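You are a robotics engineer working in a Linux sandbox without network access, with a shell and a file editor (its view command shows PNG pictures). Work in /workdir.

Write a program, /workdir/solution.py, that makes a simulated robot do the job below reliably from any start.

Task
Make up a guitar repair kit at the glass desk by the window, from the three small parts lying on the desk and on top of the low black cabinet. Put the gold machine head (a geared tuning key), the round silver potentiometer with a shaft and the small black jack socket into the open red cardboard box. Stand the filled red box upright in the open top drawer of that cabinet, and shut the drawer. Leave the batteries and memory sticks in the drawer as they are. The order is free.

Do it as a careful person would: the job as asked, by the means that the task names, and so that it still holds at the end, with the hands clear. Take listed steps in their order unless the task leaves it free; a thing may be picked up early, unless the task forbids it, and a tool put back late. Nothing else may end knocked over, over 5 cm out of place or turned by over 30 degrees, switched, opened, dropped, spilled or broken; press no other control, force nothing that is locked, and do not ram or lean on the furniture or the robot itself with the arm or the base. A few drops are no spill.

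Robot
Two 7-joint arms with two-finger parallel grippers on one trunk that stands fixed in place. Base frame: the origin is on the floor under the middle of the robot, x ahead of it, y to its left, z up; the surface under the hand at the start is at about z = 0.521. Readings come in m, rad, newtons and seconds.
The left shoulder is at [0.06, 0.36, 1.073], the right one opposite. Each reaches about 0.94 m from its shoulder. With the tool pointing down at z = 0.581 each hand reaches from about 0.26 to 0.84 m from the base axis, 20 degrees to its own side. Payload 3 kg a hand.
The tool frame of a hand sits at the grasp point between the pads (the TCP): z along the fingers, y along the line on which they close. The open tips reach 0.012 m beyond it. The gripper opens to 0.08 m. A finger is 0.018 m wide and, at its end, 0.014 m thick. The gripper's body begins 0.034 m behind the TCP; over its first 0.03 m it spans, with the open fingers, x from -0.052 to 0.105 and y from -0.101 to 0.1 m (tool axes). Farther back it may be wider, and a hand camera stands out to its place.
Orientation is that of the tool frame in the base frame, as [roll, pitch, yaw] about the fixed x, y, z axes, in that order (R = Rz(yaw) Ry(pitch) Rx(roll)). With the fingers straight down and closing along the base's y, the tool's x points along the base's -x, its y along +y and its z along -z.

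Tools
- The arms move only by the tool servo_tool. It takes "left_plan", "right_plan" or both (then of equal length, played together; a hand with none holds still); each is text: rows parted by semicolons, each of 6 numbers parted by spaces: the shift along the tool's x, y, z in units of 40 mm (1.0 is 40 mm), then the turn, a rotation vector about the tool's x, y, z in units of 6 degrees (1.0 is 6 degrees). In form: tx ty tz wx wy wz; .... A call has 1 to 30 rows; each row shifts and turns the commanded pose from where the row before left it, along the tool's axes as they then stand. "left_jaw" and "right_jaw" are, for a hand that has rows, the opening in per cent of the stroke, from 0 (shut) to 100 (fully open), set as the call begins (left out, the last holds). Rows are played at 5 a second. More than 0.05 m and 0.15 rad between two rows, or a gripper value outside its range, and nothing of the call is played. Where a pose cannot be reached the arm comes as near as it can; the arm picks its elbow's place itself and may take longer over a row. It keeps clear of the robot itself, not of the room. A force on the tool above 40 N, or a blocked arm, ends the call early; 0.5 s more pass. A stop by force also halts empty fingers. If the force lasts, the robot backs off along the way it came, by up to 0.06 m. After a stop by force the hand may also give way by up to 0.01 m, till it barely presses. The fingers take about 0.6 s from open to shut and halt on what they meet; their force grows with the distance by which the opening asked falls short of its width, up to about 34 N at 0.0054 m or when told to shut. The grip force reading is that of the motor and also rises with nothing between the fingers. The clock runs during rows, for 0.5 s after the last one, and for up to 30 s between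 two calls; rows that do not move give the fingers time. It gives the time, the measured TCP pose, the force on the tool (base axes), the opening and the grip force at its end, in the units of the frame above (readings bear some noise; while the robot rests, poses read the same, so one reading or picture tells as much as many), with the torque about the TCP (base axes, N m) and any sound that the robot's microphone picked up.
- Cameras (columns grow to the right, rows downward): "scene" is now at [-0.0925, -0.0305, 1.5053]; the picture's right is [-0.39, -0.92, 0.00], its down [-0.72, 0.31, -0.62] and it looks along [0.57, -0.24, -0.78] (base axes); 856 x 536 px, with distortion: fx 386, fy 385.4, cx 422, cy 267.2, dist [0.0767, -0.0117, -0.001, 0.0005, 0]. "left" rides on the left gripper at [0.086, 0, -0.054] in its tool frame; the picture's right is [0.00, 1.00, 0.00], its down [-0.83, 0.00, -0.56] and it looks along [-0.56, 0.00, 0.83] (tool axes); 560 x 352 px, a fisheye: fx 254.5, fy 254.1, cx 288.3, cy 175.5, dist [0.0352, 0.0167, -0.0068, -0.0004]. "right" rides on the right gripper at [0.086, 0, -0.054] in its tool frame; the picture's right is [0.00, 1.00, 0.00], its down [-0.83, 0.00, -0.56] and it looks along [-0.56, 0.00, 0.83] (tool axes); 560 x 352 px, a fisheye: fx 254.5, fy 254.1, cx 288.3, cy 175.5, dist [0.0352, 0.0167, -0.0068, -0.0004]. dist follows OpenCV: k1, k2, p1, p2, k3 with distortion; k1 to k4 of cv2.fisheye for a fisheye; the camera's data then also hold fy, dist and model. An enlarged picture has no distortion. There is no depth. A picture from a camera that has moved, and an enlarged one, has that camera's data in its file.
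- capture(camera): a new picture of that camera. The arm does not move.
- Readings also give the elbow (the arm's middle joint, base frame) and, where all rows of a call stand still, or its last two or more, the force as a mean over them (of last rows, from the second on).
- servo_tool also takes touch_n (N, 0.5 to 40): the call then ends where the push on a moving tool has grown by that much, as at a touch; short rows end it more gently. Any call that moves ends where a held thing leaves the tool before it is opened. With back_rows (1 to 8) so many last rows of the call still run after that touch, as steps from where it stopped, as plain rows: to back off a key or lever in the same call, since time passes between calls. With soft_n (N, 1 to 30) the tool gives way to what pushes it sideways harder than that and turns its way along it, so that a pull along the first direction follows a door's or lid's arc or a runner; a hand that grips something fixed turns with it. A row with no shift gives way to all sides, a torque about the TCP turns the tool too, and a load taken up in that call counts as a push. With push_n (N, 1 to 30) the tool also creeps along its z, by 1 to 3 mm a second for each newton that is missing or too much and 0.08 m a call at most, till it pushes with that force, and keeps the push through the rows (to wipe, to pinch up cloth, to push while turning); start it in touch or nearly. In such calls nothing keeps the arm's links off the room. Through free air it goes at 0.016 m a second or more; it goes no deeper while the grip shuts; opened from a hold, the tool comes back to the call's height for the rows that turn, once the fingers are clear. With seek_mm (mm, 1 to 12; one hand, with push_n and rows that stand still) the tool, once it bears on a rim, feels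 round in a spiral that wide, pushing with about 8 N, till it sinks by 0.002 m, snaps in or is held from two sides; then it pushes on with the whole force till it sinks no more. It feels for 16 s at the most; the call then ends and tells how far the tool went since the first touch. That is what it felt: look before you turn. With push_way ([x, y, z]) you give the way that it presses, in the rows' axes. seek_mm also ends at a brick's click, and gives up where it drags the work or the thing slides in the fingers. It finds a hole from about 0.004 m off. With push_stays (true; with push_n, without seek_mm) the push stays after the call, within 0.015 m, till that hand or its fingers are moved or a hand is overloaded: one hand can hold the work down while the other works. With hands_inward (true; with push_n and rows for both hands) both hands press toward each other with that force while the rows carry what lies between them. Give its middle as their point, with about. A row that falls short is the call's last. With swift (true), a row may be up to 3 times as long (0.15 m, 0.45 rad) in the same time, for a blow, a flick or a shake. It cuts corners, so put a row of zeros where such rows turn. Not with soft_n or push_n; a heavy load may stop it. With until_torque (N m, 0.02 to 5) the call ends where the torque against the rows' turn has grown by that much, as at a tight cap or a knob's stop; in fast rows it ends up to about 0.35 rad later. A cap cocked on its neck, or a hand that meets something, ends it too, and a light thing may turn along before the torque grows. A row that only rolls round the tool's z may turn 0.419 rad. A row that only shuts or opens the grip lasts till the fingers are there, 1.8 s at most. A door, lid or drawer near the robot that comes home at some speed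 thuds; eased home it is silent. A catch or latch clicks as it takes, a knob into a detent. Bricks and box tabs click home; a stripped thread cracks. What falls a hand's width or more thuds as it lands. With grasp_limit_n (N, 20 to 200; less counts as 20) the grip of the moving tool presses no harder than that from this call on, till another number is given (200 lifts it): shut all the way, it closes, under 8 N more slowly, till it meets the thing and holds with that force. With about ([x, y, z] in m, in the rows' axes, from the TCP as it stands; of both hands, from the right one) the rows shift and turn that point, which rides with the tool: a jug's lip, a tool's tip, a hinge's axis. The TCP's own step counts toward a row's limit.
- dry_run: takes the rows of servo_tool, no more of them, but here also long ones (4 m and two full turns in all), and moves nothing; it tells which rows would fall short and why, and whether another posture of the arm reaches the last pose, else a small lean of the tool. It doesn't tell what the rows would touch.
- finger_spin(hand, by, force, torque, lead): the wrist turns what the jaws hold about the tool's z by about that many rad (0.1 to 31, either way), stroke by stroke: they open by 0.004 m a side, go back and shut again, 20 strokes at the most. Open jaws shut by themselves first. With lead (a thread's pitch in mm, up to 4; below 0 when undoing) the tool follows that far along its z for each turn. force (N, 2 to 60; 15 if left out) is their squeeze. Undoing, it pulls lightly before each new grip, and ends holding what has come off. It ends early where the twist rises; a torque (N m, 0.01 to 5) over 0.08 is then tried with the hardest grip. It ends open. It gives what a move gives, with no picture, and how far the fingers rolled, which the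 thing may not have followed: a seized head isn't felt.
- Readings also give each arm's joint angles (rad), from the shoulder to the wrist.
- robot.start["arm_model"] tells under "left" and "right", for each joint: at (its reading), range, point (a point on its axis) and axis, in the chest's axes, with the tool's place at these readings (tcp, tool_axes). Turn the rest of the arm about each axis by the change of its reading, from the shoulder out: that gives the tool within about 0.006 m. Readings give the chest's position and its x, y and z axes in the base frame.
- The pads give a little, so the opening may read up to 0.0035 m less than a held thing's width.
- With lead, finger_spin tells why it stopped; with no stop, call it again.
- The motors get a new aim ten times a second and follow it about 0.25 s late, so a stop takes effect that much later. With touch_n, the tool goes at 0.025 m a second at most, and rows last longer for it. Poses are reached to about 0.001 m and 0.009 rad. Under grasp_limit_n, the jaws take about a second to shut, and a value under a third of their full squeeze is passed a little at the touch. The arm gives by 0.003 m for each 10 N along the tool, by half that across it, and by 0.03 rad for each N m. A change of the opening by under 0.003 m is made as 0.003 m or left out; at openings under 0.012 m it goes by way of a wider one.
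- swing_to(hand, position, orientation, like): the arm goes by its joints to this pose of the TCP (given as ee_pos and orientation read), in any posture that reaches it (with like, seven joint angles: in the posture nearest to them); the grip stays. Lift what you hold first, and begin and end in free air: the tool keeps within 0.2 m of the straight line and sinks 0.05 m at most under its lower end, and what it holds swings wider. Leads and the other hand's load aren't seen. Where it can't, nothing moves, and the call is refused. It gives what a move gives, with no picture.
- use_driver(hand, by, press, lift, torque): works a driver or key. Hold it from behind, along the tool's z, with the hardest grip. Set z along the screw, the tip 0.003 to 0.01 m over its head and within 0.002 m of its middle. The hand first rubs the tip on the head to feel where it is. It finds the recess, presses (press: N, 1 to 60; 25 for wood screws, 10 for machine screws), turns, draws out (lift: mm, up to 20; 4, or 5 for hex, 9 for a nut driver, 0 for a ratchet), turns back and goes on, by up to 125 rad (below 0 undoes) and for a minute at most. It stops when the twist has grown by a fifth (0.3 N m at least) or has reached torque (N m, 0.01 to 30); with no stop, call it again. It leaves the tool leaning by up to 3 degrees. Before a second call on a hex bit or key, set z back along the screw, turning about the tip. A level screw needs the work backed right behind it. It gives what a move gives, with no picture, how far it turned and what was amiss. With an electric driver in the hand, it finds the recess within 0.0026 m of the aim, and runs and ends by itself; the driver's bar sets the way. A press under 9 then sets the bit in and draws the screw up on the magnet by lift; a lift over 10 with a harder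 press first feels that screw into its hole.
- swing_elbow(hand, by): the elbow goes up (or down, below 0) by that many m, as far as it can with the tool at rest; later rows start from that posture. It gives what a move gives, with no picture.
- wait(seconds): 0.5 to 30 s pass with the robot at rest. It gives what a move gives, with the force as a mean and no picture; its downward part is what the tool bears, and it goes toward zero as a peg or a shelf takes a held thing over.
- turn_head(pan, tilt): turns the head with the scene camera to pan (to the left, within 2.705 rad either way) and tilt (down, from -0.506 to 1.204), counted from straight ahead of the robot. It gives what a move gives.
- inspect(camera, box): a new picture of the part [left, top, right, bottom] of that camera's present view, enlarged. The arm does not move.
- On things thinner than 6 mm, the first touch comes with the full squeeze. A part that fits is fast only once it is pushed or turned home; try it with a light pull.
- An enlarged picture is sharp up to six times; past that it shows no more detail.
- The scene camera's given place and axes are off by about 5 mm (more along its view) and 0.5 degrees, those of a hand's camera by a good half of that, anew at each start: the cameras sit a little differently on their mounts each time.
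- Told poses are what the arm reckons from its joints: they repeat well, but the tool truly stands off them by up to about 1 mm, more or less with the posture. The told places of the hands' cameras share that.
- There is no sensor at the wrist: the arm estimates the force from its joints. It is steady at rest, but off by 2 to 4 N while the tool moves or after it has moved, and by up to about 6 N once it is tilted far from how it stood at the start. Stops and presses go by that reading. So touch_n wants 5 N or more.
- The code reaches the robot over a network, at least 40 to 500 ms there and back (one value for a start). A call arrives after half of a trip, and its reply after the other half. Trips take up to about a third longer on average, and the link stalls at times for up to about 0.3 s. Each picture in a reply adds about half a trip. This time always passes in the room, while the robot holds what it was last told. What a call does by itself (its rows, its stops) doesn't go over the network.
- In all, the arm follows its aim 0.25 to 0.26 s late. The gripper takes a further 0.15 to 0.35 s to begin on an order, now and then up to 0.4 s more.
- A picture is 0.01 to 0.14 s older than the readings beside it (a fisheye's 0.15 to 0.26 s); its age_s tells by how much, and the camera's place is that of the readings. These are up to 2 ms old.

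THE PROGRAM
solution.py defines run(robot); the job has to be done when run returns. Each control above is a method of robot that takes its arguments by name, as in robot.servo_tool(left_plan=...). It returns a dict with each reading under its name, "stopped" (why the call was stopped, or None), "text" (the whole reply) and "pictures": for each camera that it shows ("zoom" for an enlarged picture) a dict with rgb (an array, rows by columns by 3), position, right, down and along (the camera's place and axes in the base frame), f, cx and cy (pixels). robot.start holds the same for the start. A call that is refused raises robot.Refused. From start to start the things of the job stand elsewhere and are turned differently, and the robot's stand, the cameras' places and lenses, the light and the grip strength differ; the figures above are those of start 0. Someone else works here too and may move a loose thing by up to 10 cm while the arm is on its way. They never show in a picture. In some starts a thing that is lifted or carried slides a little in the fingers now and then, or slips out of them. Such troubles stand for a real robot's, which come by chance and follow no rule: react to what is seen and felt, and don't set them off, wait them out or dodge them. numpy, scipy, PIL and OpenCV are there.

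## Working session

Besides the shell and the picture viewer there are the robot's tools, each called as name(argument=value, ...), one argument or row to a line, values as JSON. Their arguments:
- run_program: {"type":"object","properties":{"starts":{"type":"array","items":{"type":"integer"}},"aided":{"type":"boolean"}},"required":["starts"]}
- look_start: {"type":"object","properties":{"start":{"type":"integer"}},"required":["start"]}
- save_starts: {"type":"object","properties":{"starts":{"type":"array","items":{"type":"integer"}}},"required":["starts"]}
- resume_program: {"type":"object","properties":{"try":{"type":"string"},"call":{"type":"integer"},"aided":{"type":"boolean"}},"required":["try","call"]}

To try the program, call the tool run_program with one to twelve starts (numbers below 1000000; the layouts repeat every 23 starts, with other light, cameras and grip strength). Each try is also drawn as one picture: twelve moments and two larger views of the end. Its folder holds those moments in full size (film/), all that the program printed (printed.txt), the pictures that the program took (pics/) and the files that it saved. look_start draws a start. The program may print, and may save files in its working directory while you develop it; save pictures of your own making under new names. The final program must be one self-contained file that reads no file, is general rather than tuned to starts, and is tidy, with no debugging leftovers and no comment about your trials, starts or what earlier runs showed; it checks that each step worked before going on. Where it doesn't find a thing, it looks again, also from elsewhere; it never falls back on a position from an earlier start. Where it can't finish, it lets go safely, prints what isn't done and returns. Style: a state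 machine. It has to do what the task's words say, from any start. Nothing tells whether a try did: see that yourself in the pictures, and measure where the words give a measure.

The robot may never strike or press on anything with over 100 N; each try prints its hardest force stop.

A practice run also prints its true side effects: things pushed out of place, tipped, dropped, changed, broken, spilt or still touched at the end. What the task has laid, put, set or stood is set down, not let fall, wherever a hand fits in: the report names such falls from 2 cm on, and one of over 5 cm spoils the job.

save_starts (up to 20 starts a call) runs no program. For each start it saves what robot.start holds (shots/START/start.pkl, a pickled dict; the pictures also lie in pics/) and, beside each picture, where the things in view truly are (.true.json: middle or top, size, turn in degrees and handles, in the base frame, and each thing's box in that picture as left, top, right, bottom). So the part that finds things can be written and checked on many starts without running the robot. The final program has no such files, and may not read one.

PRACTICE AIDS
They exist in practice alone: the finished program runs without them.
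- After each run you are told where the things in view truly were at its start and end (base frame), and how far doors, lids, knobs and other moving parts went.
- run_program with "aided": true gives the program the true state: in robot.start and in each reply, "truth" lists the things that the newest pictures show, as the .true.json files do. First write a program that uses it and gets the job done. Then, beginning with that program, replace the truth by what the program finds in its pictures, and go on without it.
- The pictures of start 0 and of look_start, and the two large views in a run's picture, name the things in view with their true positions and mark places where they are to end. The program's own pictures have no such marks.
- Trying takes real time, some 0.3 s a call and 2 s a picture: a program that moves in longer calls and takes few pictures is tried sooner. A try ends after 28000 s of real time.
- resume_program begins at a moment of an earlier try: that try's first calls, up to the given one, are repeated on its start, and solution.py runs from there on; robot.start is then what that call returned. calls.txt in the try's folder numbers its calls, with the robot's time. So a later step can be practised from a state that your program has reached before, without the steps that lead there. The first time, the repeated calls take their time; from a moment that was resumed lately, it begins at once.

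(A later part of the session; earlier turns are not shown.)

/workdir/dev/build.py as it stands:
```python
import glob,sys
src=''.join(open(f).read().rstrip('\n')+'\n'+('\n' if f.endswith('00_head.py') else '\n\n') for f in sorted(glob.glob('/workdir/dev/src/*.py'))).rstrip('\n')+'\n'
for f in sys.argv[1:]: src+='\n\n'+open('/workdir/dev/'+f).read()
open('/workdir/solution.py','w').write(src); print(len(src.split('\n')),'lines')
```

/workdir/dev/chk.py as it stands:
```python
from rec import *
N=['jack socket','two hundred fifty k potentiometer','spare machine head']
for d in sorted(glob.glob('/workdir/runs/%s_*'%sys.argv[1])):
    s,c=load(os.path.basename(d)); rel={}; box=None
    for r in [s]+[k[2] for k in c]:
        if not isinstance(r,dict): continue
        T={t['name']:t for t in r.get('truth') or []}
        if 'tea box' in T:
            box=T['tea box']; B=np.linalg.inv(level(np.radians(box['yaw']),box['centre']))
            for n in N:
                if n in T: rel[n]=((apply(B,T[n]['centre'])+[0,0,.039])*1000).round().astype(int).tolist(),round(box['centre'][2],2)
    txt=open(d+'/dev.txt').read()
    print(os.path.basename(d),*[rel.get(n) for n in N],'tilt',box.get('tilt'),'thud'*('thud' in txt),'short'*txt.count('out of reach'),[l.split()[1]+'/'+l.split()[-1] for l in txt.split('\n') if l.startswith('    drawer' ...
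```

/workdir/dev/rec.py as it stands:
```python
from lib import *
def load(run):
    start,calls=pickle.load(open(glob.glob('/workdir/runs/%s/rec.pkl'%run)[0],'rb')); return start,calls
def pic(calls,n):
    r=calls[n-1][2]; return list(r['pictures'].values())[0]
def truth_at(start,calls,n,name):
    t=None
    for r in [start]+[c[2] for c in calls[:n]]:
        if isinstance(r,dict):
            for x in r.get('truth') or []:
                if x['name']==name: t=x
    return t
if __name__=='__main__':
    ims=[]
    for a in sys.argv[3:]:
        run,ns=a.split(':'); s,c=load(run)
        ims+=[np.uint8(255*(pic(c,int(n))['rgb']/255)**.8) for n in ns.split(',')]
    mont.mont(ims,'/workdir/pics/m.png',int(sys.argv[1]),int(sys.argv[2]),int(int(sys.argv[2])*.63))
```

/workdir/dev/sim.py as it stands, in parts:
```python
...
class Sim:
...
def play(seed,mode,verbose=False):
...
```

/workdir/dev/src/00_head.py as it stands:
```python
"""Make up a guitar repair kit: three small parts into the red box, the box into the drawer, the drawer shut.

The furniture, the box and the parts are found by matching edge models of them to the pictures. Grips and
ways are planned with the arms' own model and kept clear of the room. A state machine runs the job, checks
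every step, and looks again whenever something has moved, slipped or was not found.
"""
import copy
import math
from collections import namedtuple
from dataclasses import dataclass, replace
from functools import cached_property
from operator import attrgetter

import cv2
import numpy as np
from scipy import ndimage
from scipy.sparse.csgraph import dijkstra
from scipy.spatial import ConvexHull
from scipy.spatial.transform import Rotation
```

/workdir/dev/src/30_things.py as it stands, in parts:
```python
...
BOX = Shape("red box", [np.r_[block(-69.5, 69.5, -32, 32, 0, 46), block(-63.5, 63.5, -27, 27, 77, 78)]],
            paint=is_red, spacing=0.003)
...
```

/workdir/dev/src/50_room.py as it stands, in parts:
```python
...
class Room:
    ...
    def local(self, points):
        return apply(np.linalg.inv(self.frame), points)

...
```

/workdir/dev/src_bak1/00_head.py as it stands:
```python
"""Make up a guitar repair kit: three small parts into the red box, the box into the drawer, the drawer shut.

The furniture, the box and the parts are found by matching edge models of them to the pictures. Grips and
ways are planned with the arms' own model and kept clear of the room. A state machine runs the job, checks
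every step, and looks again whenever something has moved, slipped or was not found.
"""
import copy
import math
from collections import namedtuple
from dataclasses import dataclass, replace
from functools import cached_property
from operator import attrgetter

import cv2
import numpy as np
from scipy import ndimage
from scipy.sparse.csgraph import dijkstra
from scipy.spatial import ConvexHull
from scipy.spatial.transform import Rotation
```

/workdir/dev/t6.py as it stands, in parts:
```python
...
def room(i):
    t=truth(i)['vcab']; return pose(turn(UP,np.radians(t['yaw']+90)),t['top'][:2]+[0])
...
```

```bash
cd /workdir/dev; export OMP_NUM_THREADS=1 OPENBLAS_NUM_THREADS=1; cat > t38.py <<'E'
from sim import *
G=Sim.go; seen=set()
def go(s,n,q,what):
    k=len(s.bad); T=G(s,n,q,what)
    if len(s.bad)>k:
        st=tuple(f.name+':%d'%f.lineno for f in traceback.extract_stack() if '80_job' in f.filename)
        sys.stderr.write(f'{s.bad[-1]} {st if st not in seen else ""} {s.room.local(T[:3,3]).round(3)} {T[:3,2].round(2)} jaw {s.jaw[n]:.3f} q {q.round(2)} box {s.room.local(s.T[BOX][:3,3]).round(3)}\n'); seen.add(st)
    return T
Sim.go=go
play(int(sys.argv[1]),2)
E
python t38.py 179 2>&1 | cut -c1-330 | head -20
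```

```text
hit14(servo -4 #85) ('run:25', 'pick_part:144', 'take:499') [ 0.204 -0.137  0.743] [ 0.77 -0.45 -0.45] jaw 0.056 q [ 0.32  1.61 -0.72  1.09  0.87 -0.29 -2.93] box [-0.073  0.367  0.75 ]
hit14(servo -7 #85)  [ 0.208 -0.14   0.74 ] [ 0.77 -0.45 -0.45] jaw 0.056 q [ 0.32  1.64 -0.75  1.06  0.89 -0.27 -2.91] box [-0.073  0.367  0.75 ]
hit14(servo -10 #85)  [ 0.211 -0.142  0.738] [ 0.77 -0.45 -0.45] jaw 0.056 q [ 0.32  1.68 -0.8   1.02  0.91 -0.24 -2.89] box [-0.073  0.367  0.75 ]
hit14(servo -15 #85)  [ 0.215 -0.144  0.736] [ 0.77 -0.45 -0.45] jaw 0.056 q [ 0.32  1.71 -0.84  0.99  0.9  -0.22 -2.83] box [-0.073  0.367  0.75 ]
hit14(servo -25 #85)  [ 0.218 -0.146  0.734] [ 0.77 -0.45 -0.45] jaw 0.056 q [ 0.32  1.71 -0.91  1.05  0.56 -0.22 -2.45] box [-0.073  0.367  0.75 ]
hit14(servo -18 #85)  [ 0.222 -0.148  0.732] [ 0.77 -0.45 -0.46] jaw 0.056 q [ 0.31  1.71 -1.    1.07  0.21 -0.21 -2.05] box [-0.073  0.367  0.75 ]
hit14(servo -5 #85)  [ 0.225 -0.15   0.731] [ 0.76 -0.45 -0.47] jaw 0.056 q [ 0.29  1.71 -1.05  1.04 -0.03 -0.2  -1.8 ] box [-0.073  0.367  0.75 ]
hit21(servo -10 #112) ('run:25', 'stow_box:205', 'move_box:584', 'take:503') [-0.074  0.368  0.798] [-0. -0. -1.] jaw 0.053 q [ 0.57  0.65 -0.    1.89  0.    0.6  -0.98] box [-0.023  0.318  0.75 ]
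179 ok 22s pick:lj pick:lp STAGE:r pick:lp pick:rm pick:rm stow:r stow:r ['moved machine head', 'moved red box'] ['hit14(servo -4 #85)', 'hit14(servo -7 #85)', 'hit14(servo -10 #85)'] ['put_part: there is no way to carry the potentiometer']
```

```bash
cd /workdir/dev; python build.py devtools.py
```

```text
1854 lines
```

run_program(
  starts=[70,71,72,73,74,75,76,77,78,79,80,81],
  aided=true,
)

```text
start 70: the program ran to its end; ended at 286 s after 160 calls; force stops 0; side effects: none; picture: runs/019_start70/film.png
truly, at the start (base frame, m): spare machine head middle [0.772, -0.51, 0.708], turned -148.0 degrees; tea box middle [0.748, 0.092, 0.789], turned -52.0 degrees; two hundred fifty k potentiometer middle [0.706, 0.266, 0.765], turned 41.0 degrees; jack socket middle [0.666, 0.321, 0.758], turned 126.0 degrees; vcab top [0.579, -0.388, 0.521], turned -90.0 degrees; vase cabinet top drawer middle [0.52, -0.388, 0.563], slid to 0.3 (shut 0.0, open 0.328); desk lamp arm middle [0.913, 0.139, 1.136], turned to -0.0 degrees (shut -25.0, open 20.0); desk lamp switch middle [0.871, 0.014, 0.791], turned to 7.0 degrees (shut -7.0, open 7.0); desk lamp middle [0.913, 0.014, 0.933], turned 0.0 degrees
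truly, at the end (base frame, m): spare machine head middle [0.817, -0.403, 0.542], turned -90.0 degrees; tea box middle [0.827, -0.385, 0.56], turned -180.0 degrees; vase cabinet top drawer middle [0.82, -0.388, 0.563], slid to -0.0 (shut 0.0, open 0.328); printer power button middle [0.697, -0.78, 1.055], slid to -0.0 (shut 0.0, open 0.002); computer mouse middle [0.305, 0.775, 0.675], turned 20.0 degrees
truly, parts that move: vase cabinet top drawer slides from 0 (shut) to 328 (open) mm: 300 at the start, -0 to 300 on the way, -0 at the end; desk lamp arm turns from -25 (shut) to 20 (open) degrees: -0 at the start, -0 to -0 on the way, -0 at the end; desk lamp switch turns from -7 (shut) to 7 (open) degrees: 7 at the start, 7 to 7 on the way, 7 at the end; printer power button slides from 0 (shut) to 2 (open) mm: -0 at the start, -0 to -0 on the way, -0 at the end; outer tower top drawer slides from 0 (shut) to 296 (open) mm: 0 at the start, 0 to 0 on the way, 0 at the end; inner tower top drawer slides from 0 (shut) to 296 (open) mm: 0 at the start, 0 to 0 on the way, 0 at the end; printer paper cassette slides from 0 (shut) to 268 (open) mm: 0 at the start, 0 to 0 on the way, 0 at the end; laminator heat knob turns from 0 (shut) to 270 (open) degrees: 0 at the start, 0 to 0 on the way, 0 at the end
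The kit is in the drawer and the drawer is shut.

start 71: the program ran to its end; ended at 328 s after 157 calls; force stops 0; side effects: none; picture: runs/019_start71/film.png
truly, at the start (base frame, m): spare machine head middle [0.878, -0.257, 0.708], turned -10.0 degrees; tea box middle [0.836, 0.089, 0.789], turned -50.0 degrees; two hundred fifty k potentiometer middle [0.879, 0.366, 0.765], turned 67.0 degrees; jack socket middle [0.849, 0.262, 0.758], turned 162.0 degrees; vcab top [0.729, -0.338, 0.521], turned -90.0 degrees; vase cabinet top drawer middle [0.67, -0.338, 0.563], slid to 0.3 (shut 0.0, open 0.328)
truly, at the end (base frame, m): spare machine head middle [0.958, -0.343, 0.554], turned -92.0 degrees; tea box middle [0.965, -0.337, 0.56], turned -180.0 degrees; vase cabinet top drawer middle [0.97, -0.338, 0.563], slid to -0.0 (shut 0.0, open 0.328)
truly, parts that move: vase cabinet top drawer slides from 0 (shut) to 328 (open) mm: 300 at the start, -0 to 300 on the way, -0 at the end; printer power button slides from 0 (shut) to 2 (open) mm: -0 at the start, -0 to -0 on the way, -0 at the end; desk lamp arm turns from -25 (shut) to 20 (open) degrees: -0 at the start, -0 to -0 on the way, -0 at the end; desk lamp switch turns from -7 (shut) to 7 (open) degrees: 7 at the start, 7 to 7 on the way, 7 at the end; outer tower top drawer slides from 0 (shut) to 296 (open) mm: 0 at the start, 0 to 0 on the way, 0 at the end; inner tower top drawer slides from 0 (shut) to 296 (open) mm: 0 at the start, 0 to 0 on the way, 0 at the end; printer copy button slides from 0 (shut) to 2 (open) mm: -0 at the start, -0 to -0 on the way, -0 at the end; printer scan button slides from 0 (shut) to 2 (open) mm: -0 at the start, -0 to -0 on the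 way, -0 at the end
The kit is in the drawer and the drawer is shut.

start 72: the program ran to its end; ended at 358 s after 165 calls; force stops 0; side effects: none; picture: runs/019_start72/film.png
truly, at the start (base frame, m): spare machine head middle [0.794, -0.431, 0.708], turned 180.0 degrees; tea box middle [0.71, -0.109, 0.789], turned -107.0 degrees; two hundred fifty k potentiometer middle [0.578, 0.347, 0.765], turned 89.0 degrees; jack socket middle [0.835, 0.331, 0.758], turned 144.0 degrees; vcab top [0.579, -0.438, 0.521], turned -90.0 degrees; vase cabinet top drawer middle [0.52, -0.438, 0.563], slid to 0.3 (shut 0.0, open 0.328); desk lamp arm middle [0.913, 0.089, 1.136], turned to -0.0 degrees (shut -25.0, open 20.0); desk lamp switch middle [0.871, -0.036, 0.791], turned to 7.0 degrees (shut -7.0, open 7.0); desk lamp middle [0.913, -0.036, 0.933], turned 0.0 degrees
truly, at the end (base frame, m): spare machine head middle [0.822, -0.454, 0.546], turned 84.0 degrees; tea box middle [0.814, -0.432, 0.56], turned 180.0 degrees; vase cabinet top drawer middle [0.82, -0.438, 0.563], slid to -0.0 (shut 0.0, open 0.328); printer power button middle [0.697, -0.83, 1.055], slid to -0.0 (shut 0.0, open 0.002)
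truly, parts that move: vase cabinet top drawer slides from 0 (shut) to 328 (open) mm: 300 at the start, -0 to 300 on the way, -0 at the end; desk lamp arm turns from -25 (shut) to 20 (open) degrees: -0 at the start, -0 to -0 on the way, -0 at the end; desk lamp switch turns from -7 (shut) to 7 (open) degrees: 7 at the start, 7 to 7 on the way, 7 at the end; printer power button slides from 0 (shut) to 2 (open) mm: -0 at the start, -0 to -0 on the way, -0 at the end; outer tower top drawer slides from 0 (shut) to 296 (open) mm: 0 at the start, 0 to 0 on the way, 0 at the end; monitor power button slides from 0 (shut) to 2 (open) mm: -0 at the start, -0 to -0 on the way, -0 at the end; inner tower top drawer slides from 0 (shut) to 296 (open) mm: 0 at the start, 0 to 0 on the way, 0 at the end; east blind slat two turns from -3 (shut) to 80 (open) degrees: 39 at the start, 39 to 39 on the way, 39 at the end
pick_part: the fingers missed the jack socket
The kit is in the drawer and the drawer is shut.

start 73: the program ran to its end; ended at 382 s after 181 calls; force stops 0; side effects: none; picture: runs/019_start73/film.png
truly, at the start (base frame, m): spare machine head middle [0.779, -0.347, 0.708], turned -7.0 degrees; tea box middle [0.59, 0.207, 0.789], turned 155.0 degrees; two hundred fifty k potentiometer middle [0.774, 0.143, 0.765], turned 85.0 degrees; jack socket middle [0.697, 0.289, 0.758], turned -39.0 degrees; vcab top [0.579, -0.388, 0.521], turned -90.0 degrees; vase cabinet top drawer middle [0.52, -0.388, 0.563], slid to 0.3 (shut 0.0, open 0.328); desk lamp arm middle [0.913, 0.139, 1.136], turned to -0.0 degrees (shut -25.0, open 20.0); desk lamp switch middle [0.871, 0.014, 0.791], turned to 7.0 degrees (shut -7.0, open 7.0);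 desk lamp middle [0.913, 0.014, 0.933], turned 0.0 degrees
truly, at the end (base frame, m): spare machine head middle [0.806, -0.378, 0.55], turned 56.0 degrees; tea box middle [0.815, -0.388, 0.56], turned -180.0 degrees; vase cabinet top drawer middle [0.82, -0.388, 0.563], slid to -0.0 (shut 0.0, open 0.328); printer power button middle [0.697, -0.78, 1.055], slid to -0.0 (shut 0.0, open 0.002); computer mouse middle [0.305, 0.775, 0.675], turned 20.0 degrees
truly, parts that move: vase cabinet top drawer slides from 0 (shut) to 328 (open) mm: 300 at the start, -0 to 300 on the way, -0 at the end; desk lamp arm turns from -25 (shut) to 20 (open) degrees: -0 at the start, -0 to -0 on the way, -0 at the end; desk lamp switch turns from -7 (shut) to 7 (open) degrees: 7 at the start, 7 to 7 on the way, 7 at the end; printer power button slides from 0 (shut) to 2 (open) mm: -0 at the start, -0 to -0 on the way, -0 at the end; inner tower top drawer slides from 0 (shut) to 296 (open) mm: 0 at the start, 0 to 0 on the way, 0 at the end; outer tower top drawer slides from 0 (shut) to 296 (open) mm: 0 at the start, 0 to 0 on the way, 0 at the end; vase cabinet middle drawer slides from 0 (shut) to 328 (open) mm: 0 at the start, 0 to 0 on the way, 0 at the end; vase cabinet lock turns from 0 (shut) to 90 (open) degrees: -0 at the start, -0 to -0 on the way, 0 at the end
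pick_part: the fingers missed the jack socket
put_part: the machine head slipped from the fingers
The kit is in the drawer and the drawer is shut.

start 74: the program ran to its end; ended at 341 s after 163 calls; force stops 0; side effects: none; picture: runs/019_start74/film.png
truly, at the start (base frame, m): spare machine head middle [0.896, -0.646, 0.708], turned 130.0 degrees; tea box middle [0.565, -0.045, 0.789], turned 91.0 degrees; two hundred fifty k potentiometer middle [0.712, 0.16, 0.765], turned 123.0 degrees; jack socket middle [0.837, 0.12, 0.758], turned -78.0 degrees; vcab top [0.579, -0.488, 0.521], turned -90.0 degrees; vase cabinet top drawer middle [0.52, -0.488, 0.563], slid to 0.3 (shut 0.0, open 0.328); desk lamp arm middle [0.913, 0.039, 1.136], turned to -0.0 degrees (shut -25.0, open 20.0)
truly, at the end (base frame, m): spare machine head middle [0.797, -0.504, 0.545], turned 110.0 degrees; tea box middle [0.811, -0.486, 0.56], turned 0.0 degrees; vase cabinet top drawer middle [0.82, -0.488, 0.563], slid to -0.0 (shut 0.0, open 0.328)
truly, parts that move: vase cabinet top drawer slides from 0 (shut) to 328 (open) mm: 300 at the start, -0 to 300 on the way, -0 at the end; desk lamp arm turns from -25 (shut) to 20 (open) degrees: -0 at the start, -0 to -0 on the way, -0 at the end; desk lamp switch turns from -7 (shut) to 7 (open) degrees: 7 at the start, 7 to 7 on the way, 7 at the end; inner tower top drawer slides from 0 (shut) to 296 (open) mm: 0 at the start, 0 to 0 on the way, 0 at the end; outer tower top drawer slides from 0 (shut) to 296 (open) mm: 0 at the start, 0 to 0 on the way, 0 at the end; printer power button slides from 0 (shut) to 2 (open) mm: -0 at the start, -0 to -0 on the way, -0 at the end; vase cabinet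 middle drawer slides from 0 (shut) to 328 (open) mm: 0 at the start, 0 to 0 on the way, 0 at the end; vase cabinet lock turns from 0 (shut) to 90 (open) degrees: -0 at the start, -0 to -0 on the way, 0 at the end
pick_part: the fingers missed the potentiometer
The kit is in the drawer and the drawer is shut.

start 75: the program ran to its end; ended at 338 s after 189 calls; force stops 0; side effects: none; picture: runs/019_start75/film.png
truly, at the start (base frame, m): spare machine head middle [0.834, -0.634, 0.708], turned 160.0 degrees; tea box middle [0.626, -0.192, 0.789], turned 127.0 degrees; two hundred fifty k potentiometer middle [0.555, 0.22, 0.765], turned -64.0 degrees; jack socket middle [0.772, 0.086, 0.758], turned -166.0 degrees; vcab top [0.579, -0.538, 0.521], turned -90.0 degrees; vase cabinet top drawer middle [0.52, -0.538, 0.563], slid to 0.3 (shut 0.0, open 0.328); desk lamp arm middle [0.913, -0.011, 1.136], turned to -0.0 degrees (shut -25.0, open 20.0); desk lamp switch middle [0.871, -0.136, 0.791], turned to 7.0 degrees (shut -7.0, open 7.0)
truly, at the end (base frame, m): spare machine head middle [0.826, -0.553, 0.542], turned 76.0 degrees; tea box middle [0.813, -0.539, 0.56], turned 180.0 degrees; vase cabinet top drawer middle [0.82, -0.538, 0.563], slid to -0.0 (shut 0.0, open 0.328); computer mouse middle [0.305, 0.625, 0.675], turned 20.0 degrees
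truly, parts that move: vase cabinet top drawer slides from 0 (shut) to 328 (open) mm: 300 at the start, -0 to 300 on the way, -0 at the end; desk lamp arm turns from -25 (shut) to 20 (open) degrees: -0 at the start, -0 to -0 on the way, -0 at the end; desk lamp switch turns from -7 (shut) to 7 (open) degrees: 7 at the start, 7 to 7 on the way, 7 at the end; outer tower top drawer slides from 0 (shut) to 296 (open) mm: 0 at the start, 0 to 0 on the way, 0 at the end; inner tower top drawer slides from 0 (shut) to 296 (open) mm: 0 at the start, 0 to 0 on the way, 0 at the end; monitor power button slides from 0 (shut) to 2 (open) mm: -0 at the start, -0 to -0 on the way, -0 at the end; printer paper cassette slides from 0 (shut) to 268 (open) mm: 0 at the start, 0 to 0 on the way, 0 at the end; vase cabinet middle drawer slides from 0 (shut) to 328 (open) mm: 0 at the start, 0 to 0 on the way, 0 at the end
pick_part: the fingers missed the jack socket
The kit is in the drawer and the drawer is shut.

start 76: the program ran to its end; ended at 323 s after 150 calls; force stops 0; side effects: none; picture: runs/019_start76/film.png
truly, at the start (base frame, m): spare machine head middle [0.908, -0.389, 0.708], turned 136.0 degrees; tea box middle [0.698, 0.117, 0.789], turned -47.0 degrees; two hundred fifty k potentiometer middle [0.771, 0.319, 0.765], turned 57.0 degrees; jack socket middle [0.7, 0.269, 0.758], turned -153.0 degrees; vcab top [0.679, -0.388, 0.521], turned -90.0 degrees; vase cabinet top drawer middle [0.62, -0.388, 0.563], slid to 0.3 (shut 0.0, open 0.328); desk lamp arm middle [1.013, 0.139, 1.136], turned to -0.0 degrees (shut -25.0, open 20.0)
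truly, at the end (base frame, m): spare machine head middle [0.91, -0.389, 0.554], turned -85.0 degrees; tea box middle [0.912, -0.388, 0.56], turned 0.0 degrees; vase cabinet top drawer middle [0.92, -0.388, 0.563], slid to -0.0 (shut 0.0, open 0.328)
truly, parts that move: vase cabinet top drawer slides from 0 (shut) to 328 (open) mm: 300 at the start, -0 to 300 on the way, -0 at the end; desk lamp arm turns from -25 (shut) to 20 (open) degrees: -0 at the start, -0 to -0 on the way, -0 at the end; printer power button slides from 0 (shut) to 2 (open) mm: -0 at the start, -0 to -0 on the way, -0 at the end; desk lamp switch turns from -7 (shut) to 7 (open) degrees: 7 at the start, 7 to 7 on the way, 7 at the end; inner tower top drawer slides from 0 (shut) to 296 (open) mm: 0 at the start, 0 to 0 on the way, 0 at the end; outer tower top drawer slides from 0 (shut) to 296 (open) mm: 0 at the start, 0 to 0 on the way, 0 at the end; vase cabinet lock turns from 0 (shut) to 90 (open) degrees: -0 at the start, -0 to -0 on the way, 0 at the end; vase cabinet middle drawer slides from 0 (shut) to 328 (open) mm: 0 at the start, 0 to 0 on the way, 0 at the end
pick_part: the fingers missed the jack socket
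The kit is in the drawer and the drawer is shut.

start 77: the program ran to its end; ended at 331 s after 163 calls; force stops 0; side effects: none; picture: runs/019_start77/film.png
truly, at the start (base frame, m): spare machine head middle [0.918, -0.311, 0.708], turned 13.0 degrees; tea box middle [0.819, 0.026, 0.789], turned -174.0 degrees; two hundred fifty k potentiometer middle [0.787, 0.197, 0.765], turned -44.0 degrees; jack socket middle [0.949, 0.284, 0.758], turned -156.0 degrees; vcab top [0.679, -0.388, 0.521], turned -90.0 degrees; vase cabinet top drawer middle [0.62, -0.388, 0.563], slid to 0.3 (shut 0.0, open 0.328)
truly, at the end (base frame, m): spare machine head middle [0.904, -0.384, 0.554], turned -95.0 degrees; tea box middle [0.908, -0.39, 0.56], turned 0.0 degrees; vase cabinet top drawer middle [0.92, -0.388, 0.563], slid to -0.0 (shut 0.0, open 0.328)
truly, parts that move: vase cabinet top drawer slides from 0 (shut) to 328 (open) mm: 300 at the start, -0 to 300 on the way, -0 at the end; printer power button slides from 0 (shut) to 2 (open) mm: -0 at the start, -0 to -0 on the way, -0 at the end; desk lamp arm turns from -25 (shut) to 20 (open) degrees: -0 at the start, -0 to -0 on the way, -0 at the end; desk lamp switch turns from -7 (shut) to 7 (open) degrees: 7 at the start, 7 to 7 on the way, 7 at the end; outer tower top drawer slides from 0 (shut) to 296 (open) mm: 0 at the start, 0 to 0 on the way, 0 at the end; inner tower top drawer slides from 0 (shut) to 296 (open) mm: 0 at the start, 0 to 0 on the way, 0 at the end; vase cabinet lock turns from 0 (shut) to 90 (open) degrees: -0 at the start, -0 to -0 on the way, 0 at the end; vase cabinet middle drawer slides from 0 (shut) to 328 (open) mm: 0 at the start, 0 to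 0 on the way, 0 at the end
The kit is in the drawer and the drawer is shut.

start 78: the program ran to its end; ended at 369 s after 195 calls; force stops 0; side effects: none; picture: runs/019_start78/film.png
truly, at the start (base frame, m): spare machine head middle [0.899, -0.235, 0.708], turned 154.0 degrees; tea box middle [0.736, 0.182, 0.789], turned -140.0 degrees; two hundred fifty k potentiometer middle [0.62, 0.257, 0.765], turned -162.0 degrees; jack socket middle [0.854, 0.29, 0.758], turned -75.0 degrees; vcab top [0.579, -0.388, 0.521], turned -90.0 degrees; vase cabinet top drawer middle [0.52, -0.388, 0.563], slid to 0.3 (shut 0.0, open 0.328); desk lamp arm middle [0.913, 0.139, 1.136], turned to -0.0 degrees (shut -25.0, open 20.0); desk lamp switch middle [0.871, 0.014, 0.791], turned to 7.0 degrees (shut -7.0, open 7.0); printer power button middle [0.697, -0.78, 1.055], slid to -0.0 (shut 0.0, open 0.002); desk lamp middle [0.913, 0.014, 0.933], turned 0.0 degrees
truly, at the end (base frame, m): spare machine head middle [0.827, -0.41, 0.561], turned 104.0 degrees; tea box middle [0.822, -0.393, 0.56], turned 0.0 degrees; vase cabinet top drawer middle [0.82, -0.388, 0.563], slid to -0.0 (shut 0.0, open 0.328)
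truly, parts that move: vase cabinet top drawer slides from 0 (shut) to 328 (open) mm: 300 at the start, -0 to 300 on the way, -0 at the end; desk lamp arm turns from -25 (shut) to 20 (open) degrees: -0 at the start, -0 to -0 on the way, -0 at the end; desk lamp switch turns from -7 (shut) to 7 (open) degrees: 7 at the start, 7 to 7 on the way, 7 at the end; printer power button slides from 0 (shut) to 2 (open) mm: -0 at the start, -0 to -0 on the way, -0 at the end; inner tower top drawer slides from 0 (shut) to 296 (open) mm: 0 at the start, 0 to 0 on the way, 0 at the end; outer tower top drawer slides from 0 (shut) to 296 (open) mm: 0 at the start, 0 to 0 on the way, 0 at the end; vase cabinet middle drawer slides from 0 (shut) to 328 (open) mm: 0 at the start, 0 to 0 on the way, 0 at the end; vase cabinet lock turns from 0 (shut) to 90 (open) degrees: 0 at the start, 0 to 0 on the way, 0 at the end
put_part: the jack socket slipped from the fingers
The kit is in the drawer and the drawer is shut.

start 79: the program ran to its end; ended at 362 s after 159 calls; force stops 0; side effects: none; picture: runs/019_start79/film.png
truly, at the start (base frame, m): spare machine head middle [0.847, -0.519, 0.708], turned -43.0 degrees; tea box middle [0.737, 0.014, 0.789], turned 50.0 degrees; two hundred fifty k potentiometer middle [0.667, 0.181, 0.765], turned -70.0 degrees; jack socket middle [0.812, 0.277, 0.758], turned 74.0 degrees; vcab top [0.579, -0.388, 0.521], turned -90.0 degrees; vase cabinet top drawer middle [0.52, -0.388, 0.563], slid to 0.3 (shut 0.0, open 0.328); printer power button middle [0.697, -0.78, 1.055], slid to -0.0 (shut 0.0, open 0.002)
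truly, at the end (base frame, m): spare machine head middle [0.803, -0.374, 0.539], turned -124.0 degrees; tea box middle [0.807, -0.394, 0.56], turned -1.0 degrees; vase cabinet top drawer middle [0.82, -0.388, 0.563], slid to -0.0 (shut 0.0, open 0.328); printer power button middle [0.697, -0.78, 1.055], slid to -0.0 (shut 0.0, open 0.002)
truly, parts that move: vase cabinet top drawer slides from 0 (shut) to 328 (open) mm: 300 at the start, -0 to 300 on the way, -0 at the end; printer power button slides from 0 (shut) to 2 (open) mm: -0 at the start, -0 to -0 on the way, -0 at the end; desk lamp arm turns from -25 (shut) to 20 (open) degrees: -0 at the start, -0 to -0 on the way, -0 at the end; desk lamp switch turns from -7 (shut) to 7 (open) degrees: 7 at the start, 7 to 7 on the way, 7 at the end; inner tower top drawer slides from 0 (shut) to 296 (open) mm: 0 at the start, 0 to 0 on the way, 0 at the end; outer tower top drawer slides from 0 (shut) to 296 (open) mm: 0 at the start, 0 to 0 on the way, 0 at the end; laminator heat knob turns from 0 (shut) to 270 (open) degrees: 0 at the start, 0 to 0 on the way, 0 at the end; vase cabinet middle drawer slides from 0 (shut) to 328 (open) mm: 0 at the start, 0 to 0 on the way, 0 at the end
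put_part: the jack socket slipped from the fingers
The kit is in the drawer and the drawer is shut.

start 80: the program ran to its end; ended at 293 s after 160 calls; force stops 0; side effects: none; picture: runs/019_start80/film.png
truly, at the start (base frame, m): spare machine head middle [0.923, -0.496, 0.708], turned 20.0 degrees; tea box middle [0.82, 0.151, 0.789], turned 44.0 degrees; two hundred fifty k potentiometer middle [0.709, 0.346, 0.765], turned -24.0 degrees; jack socket middle [0.891, 0.271, 0.758], turned 87.0 degrees; vcab top [0.679, -0.388, 0.521], turned -90.0 degrees; vase cabinet top drawer middle [0.62, -0.388, 0.563], slid to 0.3 (shut 0.0, open 0.328); desk lamp arm middle [1.013, 0.139, 1.136], turned to -0.0 degrees (shut -25.0, open 20.0); desk lamp switch middle [0.971, 0.014, 0.791], turned to 7.0 degrees (shut -7.0, open 7.0)
truly, at the end (base frame, m): spare machine head middle [0.919, -0.405, 0.533], turned 151.0 degrees; tea box middle [0.917, -0.386, 0.56], turned 179.0 degrees; vase cabinet top drawer middle [0.92, -0.388, 0.563], slid to -0.0 (shut 0.0, open 0.328)
truly, parts that move: vase cabinet top drawer slides from 0 (shut) to 328 (open) mm: 300 at the start, -0 to 300 on the way, -0 at the end; desk lamp arm turns from -25 (shut) to 20 (open) degrees: -0 at the start, -0 to -0 on the way, -0 at the end; desk lamp switch turns from -7 (shut) to 7 (open) degrees: 7 at the start, 7 to 7 on the way, 7 at the end; printer power button slides from 0 (shut) to 2 (open) mm: -0 at the start, -0 to -0 on the way, -0 at the end; outer tower top drawer slides from 0 (shut) to 296 (open) mm: 0 at the start, 0 to 0 on the way, 0 at the end; inner tower top drawer slides from 0 (shut) to 296 (open) mm: 0 at the start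, 0 to 0 on the way, 0 at the end; printer copy button slides from 0 (shut) to 2 (open) mm: -0 at the start, -0 to -0 on the way, -0 at the end; laminator heat knob turns from 0 (shut) to 270 (open) degrees: 0 at the start, 0 to 0 on the way, 0 at the end
The kit is in the drawer and the drawer is shut.

start 81: the program ran to its end; ended at 424 s after 205 calls; force stops 0; side effects: none; picture: runs/019_start81/film.png
truly, at the start (base frame, m): spare machine head middle [0.907, -0.409, 0.708], turned -24.0 degrees; tea box middle [0.601, -0.062, 0.789], turned -161.0 degrees; two hundred fifty k potentiometer middle [0.633, 0.228, 0.765], turned 172.0 degrees; jack socket middle [0.889, 0.293, 0.758], turned -155.0 degrees; vcab top [0.579, -0.438, 0.521], turned -90.0 degrees; vase cabinet top drawer middle [0.52, -0.438, 0.563], slid to 0.3 (shut 0.0, open 0.328); desk lamp arm middle [0.913, 0.089, 1.136], turned to -0.0 degrees (shut -25.0, open 20.0)
truly, at the end (base frame, m): spare machine head middle [0.81, -0.431, 0.547], turned 22.0 degrees; tea box middle [0.818, -0.438, 0.56], turned 180.0 degrees; vase cabinet top drawer middle [0.82, -0.438, 0.563], slid to -0.0 (shut 0.0, open 0.328); printer power button middle [0.697, -0.83, 1.055], slid to -0.0 (shut 0.0, open 0.002)
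truly, parts that move: vase cabinet top drawer slides from 0 (shut) to 328 (open) mm: 300 at the start, -0 to 300 on the way, -0 at the end; desk lamp arm turns from -25 (shut) to 20 (open) degrees: -0 at the start, -0 to -0 on the way, -0 at the end; printer power button slides from 0 (shut) to 2 (open) mm: -0 at the start, -0 to -0 on the way, -0 at the end; monitor power button slides from 0 (shut) to 2 (open) mm: -0 at the start, -0 to -0 on the way, -0 at the end; inner tower top drawer slides from 0 (shut) to 296 (open) mm: 0 at the start, 0 to 0 on the way, 0 at the end; desk lamp switch turns from -7 (shut) to 7 (open) degrees: 7 at the start, 7 to 7 on the way, 7 at the end; east blind slat three turns from -3 (shut) to 80 (open) degrees: 39 at the start, 39 to 39 on the way, 39 at the end; east blind slat two turns from -3 (shut) to 80 (open) degrees: 39 at the start, 39 to 39 on the way, 39 at the end
put_part: the jack socket slipped from the fingers
put_part: the potentiometer slipped from the fingers
stow_box: the red box has slid in the fingers
The kit is in the drawer and the drawer is shut.
```

```bash
cd /workdir/dev; export OMP_NUM_THREADS=1 OPENBLAS_NUM_THREADS=1; python chk.py 019 | cut -c1-120
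```

```text
019_start70 ([-24, -2, 11], 0.56) ([8, -8, 18], 0.56) ([10, 18, 21], 0.56) tilt 0   ['0.284/0.278', '0.003/0.0'] t=376
019_start71 ([18, 0, 11], 0.56) ([-20, 4, 18], 0.56) ([7, 6, 33], 0.56) tilt 0   ['0.3/0.302', '0.001/0.0'] t=397
019_start72 ([-17, -6, 13], 0.56) ([22, -2, 18], 0.56) ([-8, 22, 25], 0.56) tilt 0   ['0.298/0.304', '0/0.002'] t=439
019_start73 ([-14, -1, 11], 0.56) ([25, 6, 18], 0.56) ([9, -10, 29], 0.56) tilt 0   ['0.298/0.28', '0.002/0.0'] t=395
019_start74 ([-23, 3, 11], 0.56) ([21, 0, 18], 0.56) ([-14, -18, 24], 0.56) tilt 0 thud  ['0.298/0.28600000000000003', '
019_start75 ([10, -10, 11], 0.56) ([-25, -6, 18], 0.56) ([-13, 14, 21], 0.56) tilt 0 thud  ['0.298/0.28200000000000003',
019_start76 ([-13, 4, 11], 0.56) ([26, 2, 18], 0.56) ([-2, -1, 33], 0.56) tilt 0   ['0.3/0.308', '0.003/0.0'] t=358
019_start77 ([-17, -2, 11], 0.56) ([19, 6, 18], 0.56) ([-4, 6, 33], 0.56) tilt 0   ['0.302/0.302', '0.003/0.018000000000
019_start78 ([-13, 7, 11], 0.56) ([19, 1, 18], 0.56) ([5, -17, 40], 0.56) tilt 0   ['0.298/0.28400000000000003', '0/0.00
019_start79 ([22, 6, 11], 0.56) ([-29, 0, 18], 0.56) ([-4, 20, 18], 0.56) tilt 0 thud  ['0.306/0.28400000000000003', '0.
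019_start80 ([-22, -7, 11], 0.56) ([28, -3, 18], 0.56) ([-2, 19, 12], 0.56) tilt 0 thud  ['0.3/0.296', '0.0/0.0'] t=356
019_start81 ([-19, 1, 11], 0.56) ([17, 12, 18], 0.56) ([8, -7, 26], 0.56) tilt 0 thud  ['0.294/0.28200000000000003', '0.
```

```bash
cd /workdir/dev; python build.py; wc -l /workdir/solution.py; grep -n -i -E "devtools|truth|pickle|open\(|dev\.txt" /workdir/solution.py; python -c "import ast;ast.parse(open('/workdir/solution.py').read());print('ok')"
```

```text
1792 lines
1791 /workdir/solution.py
ok
```

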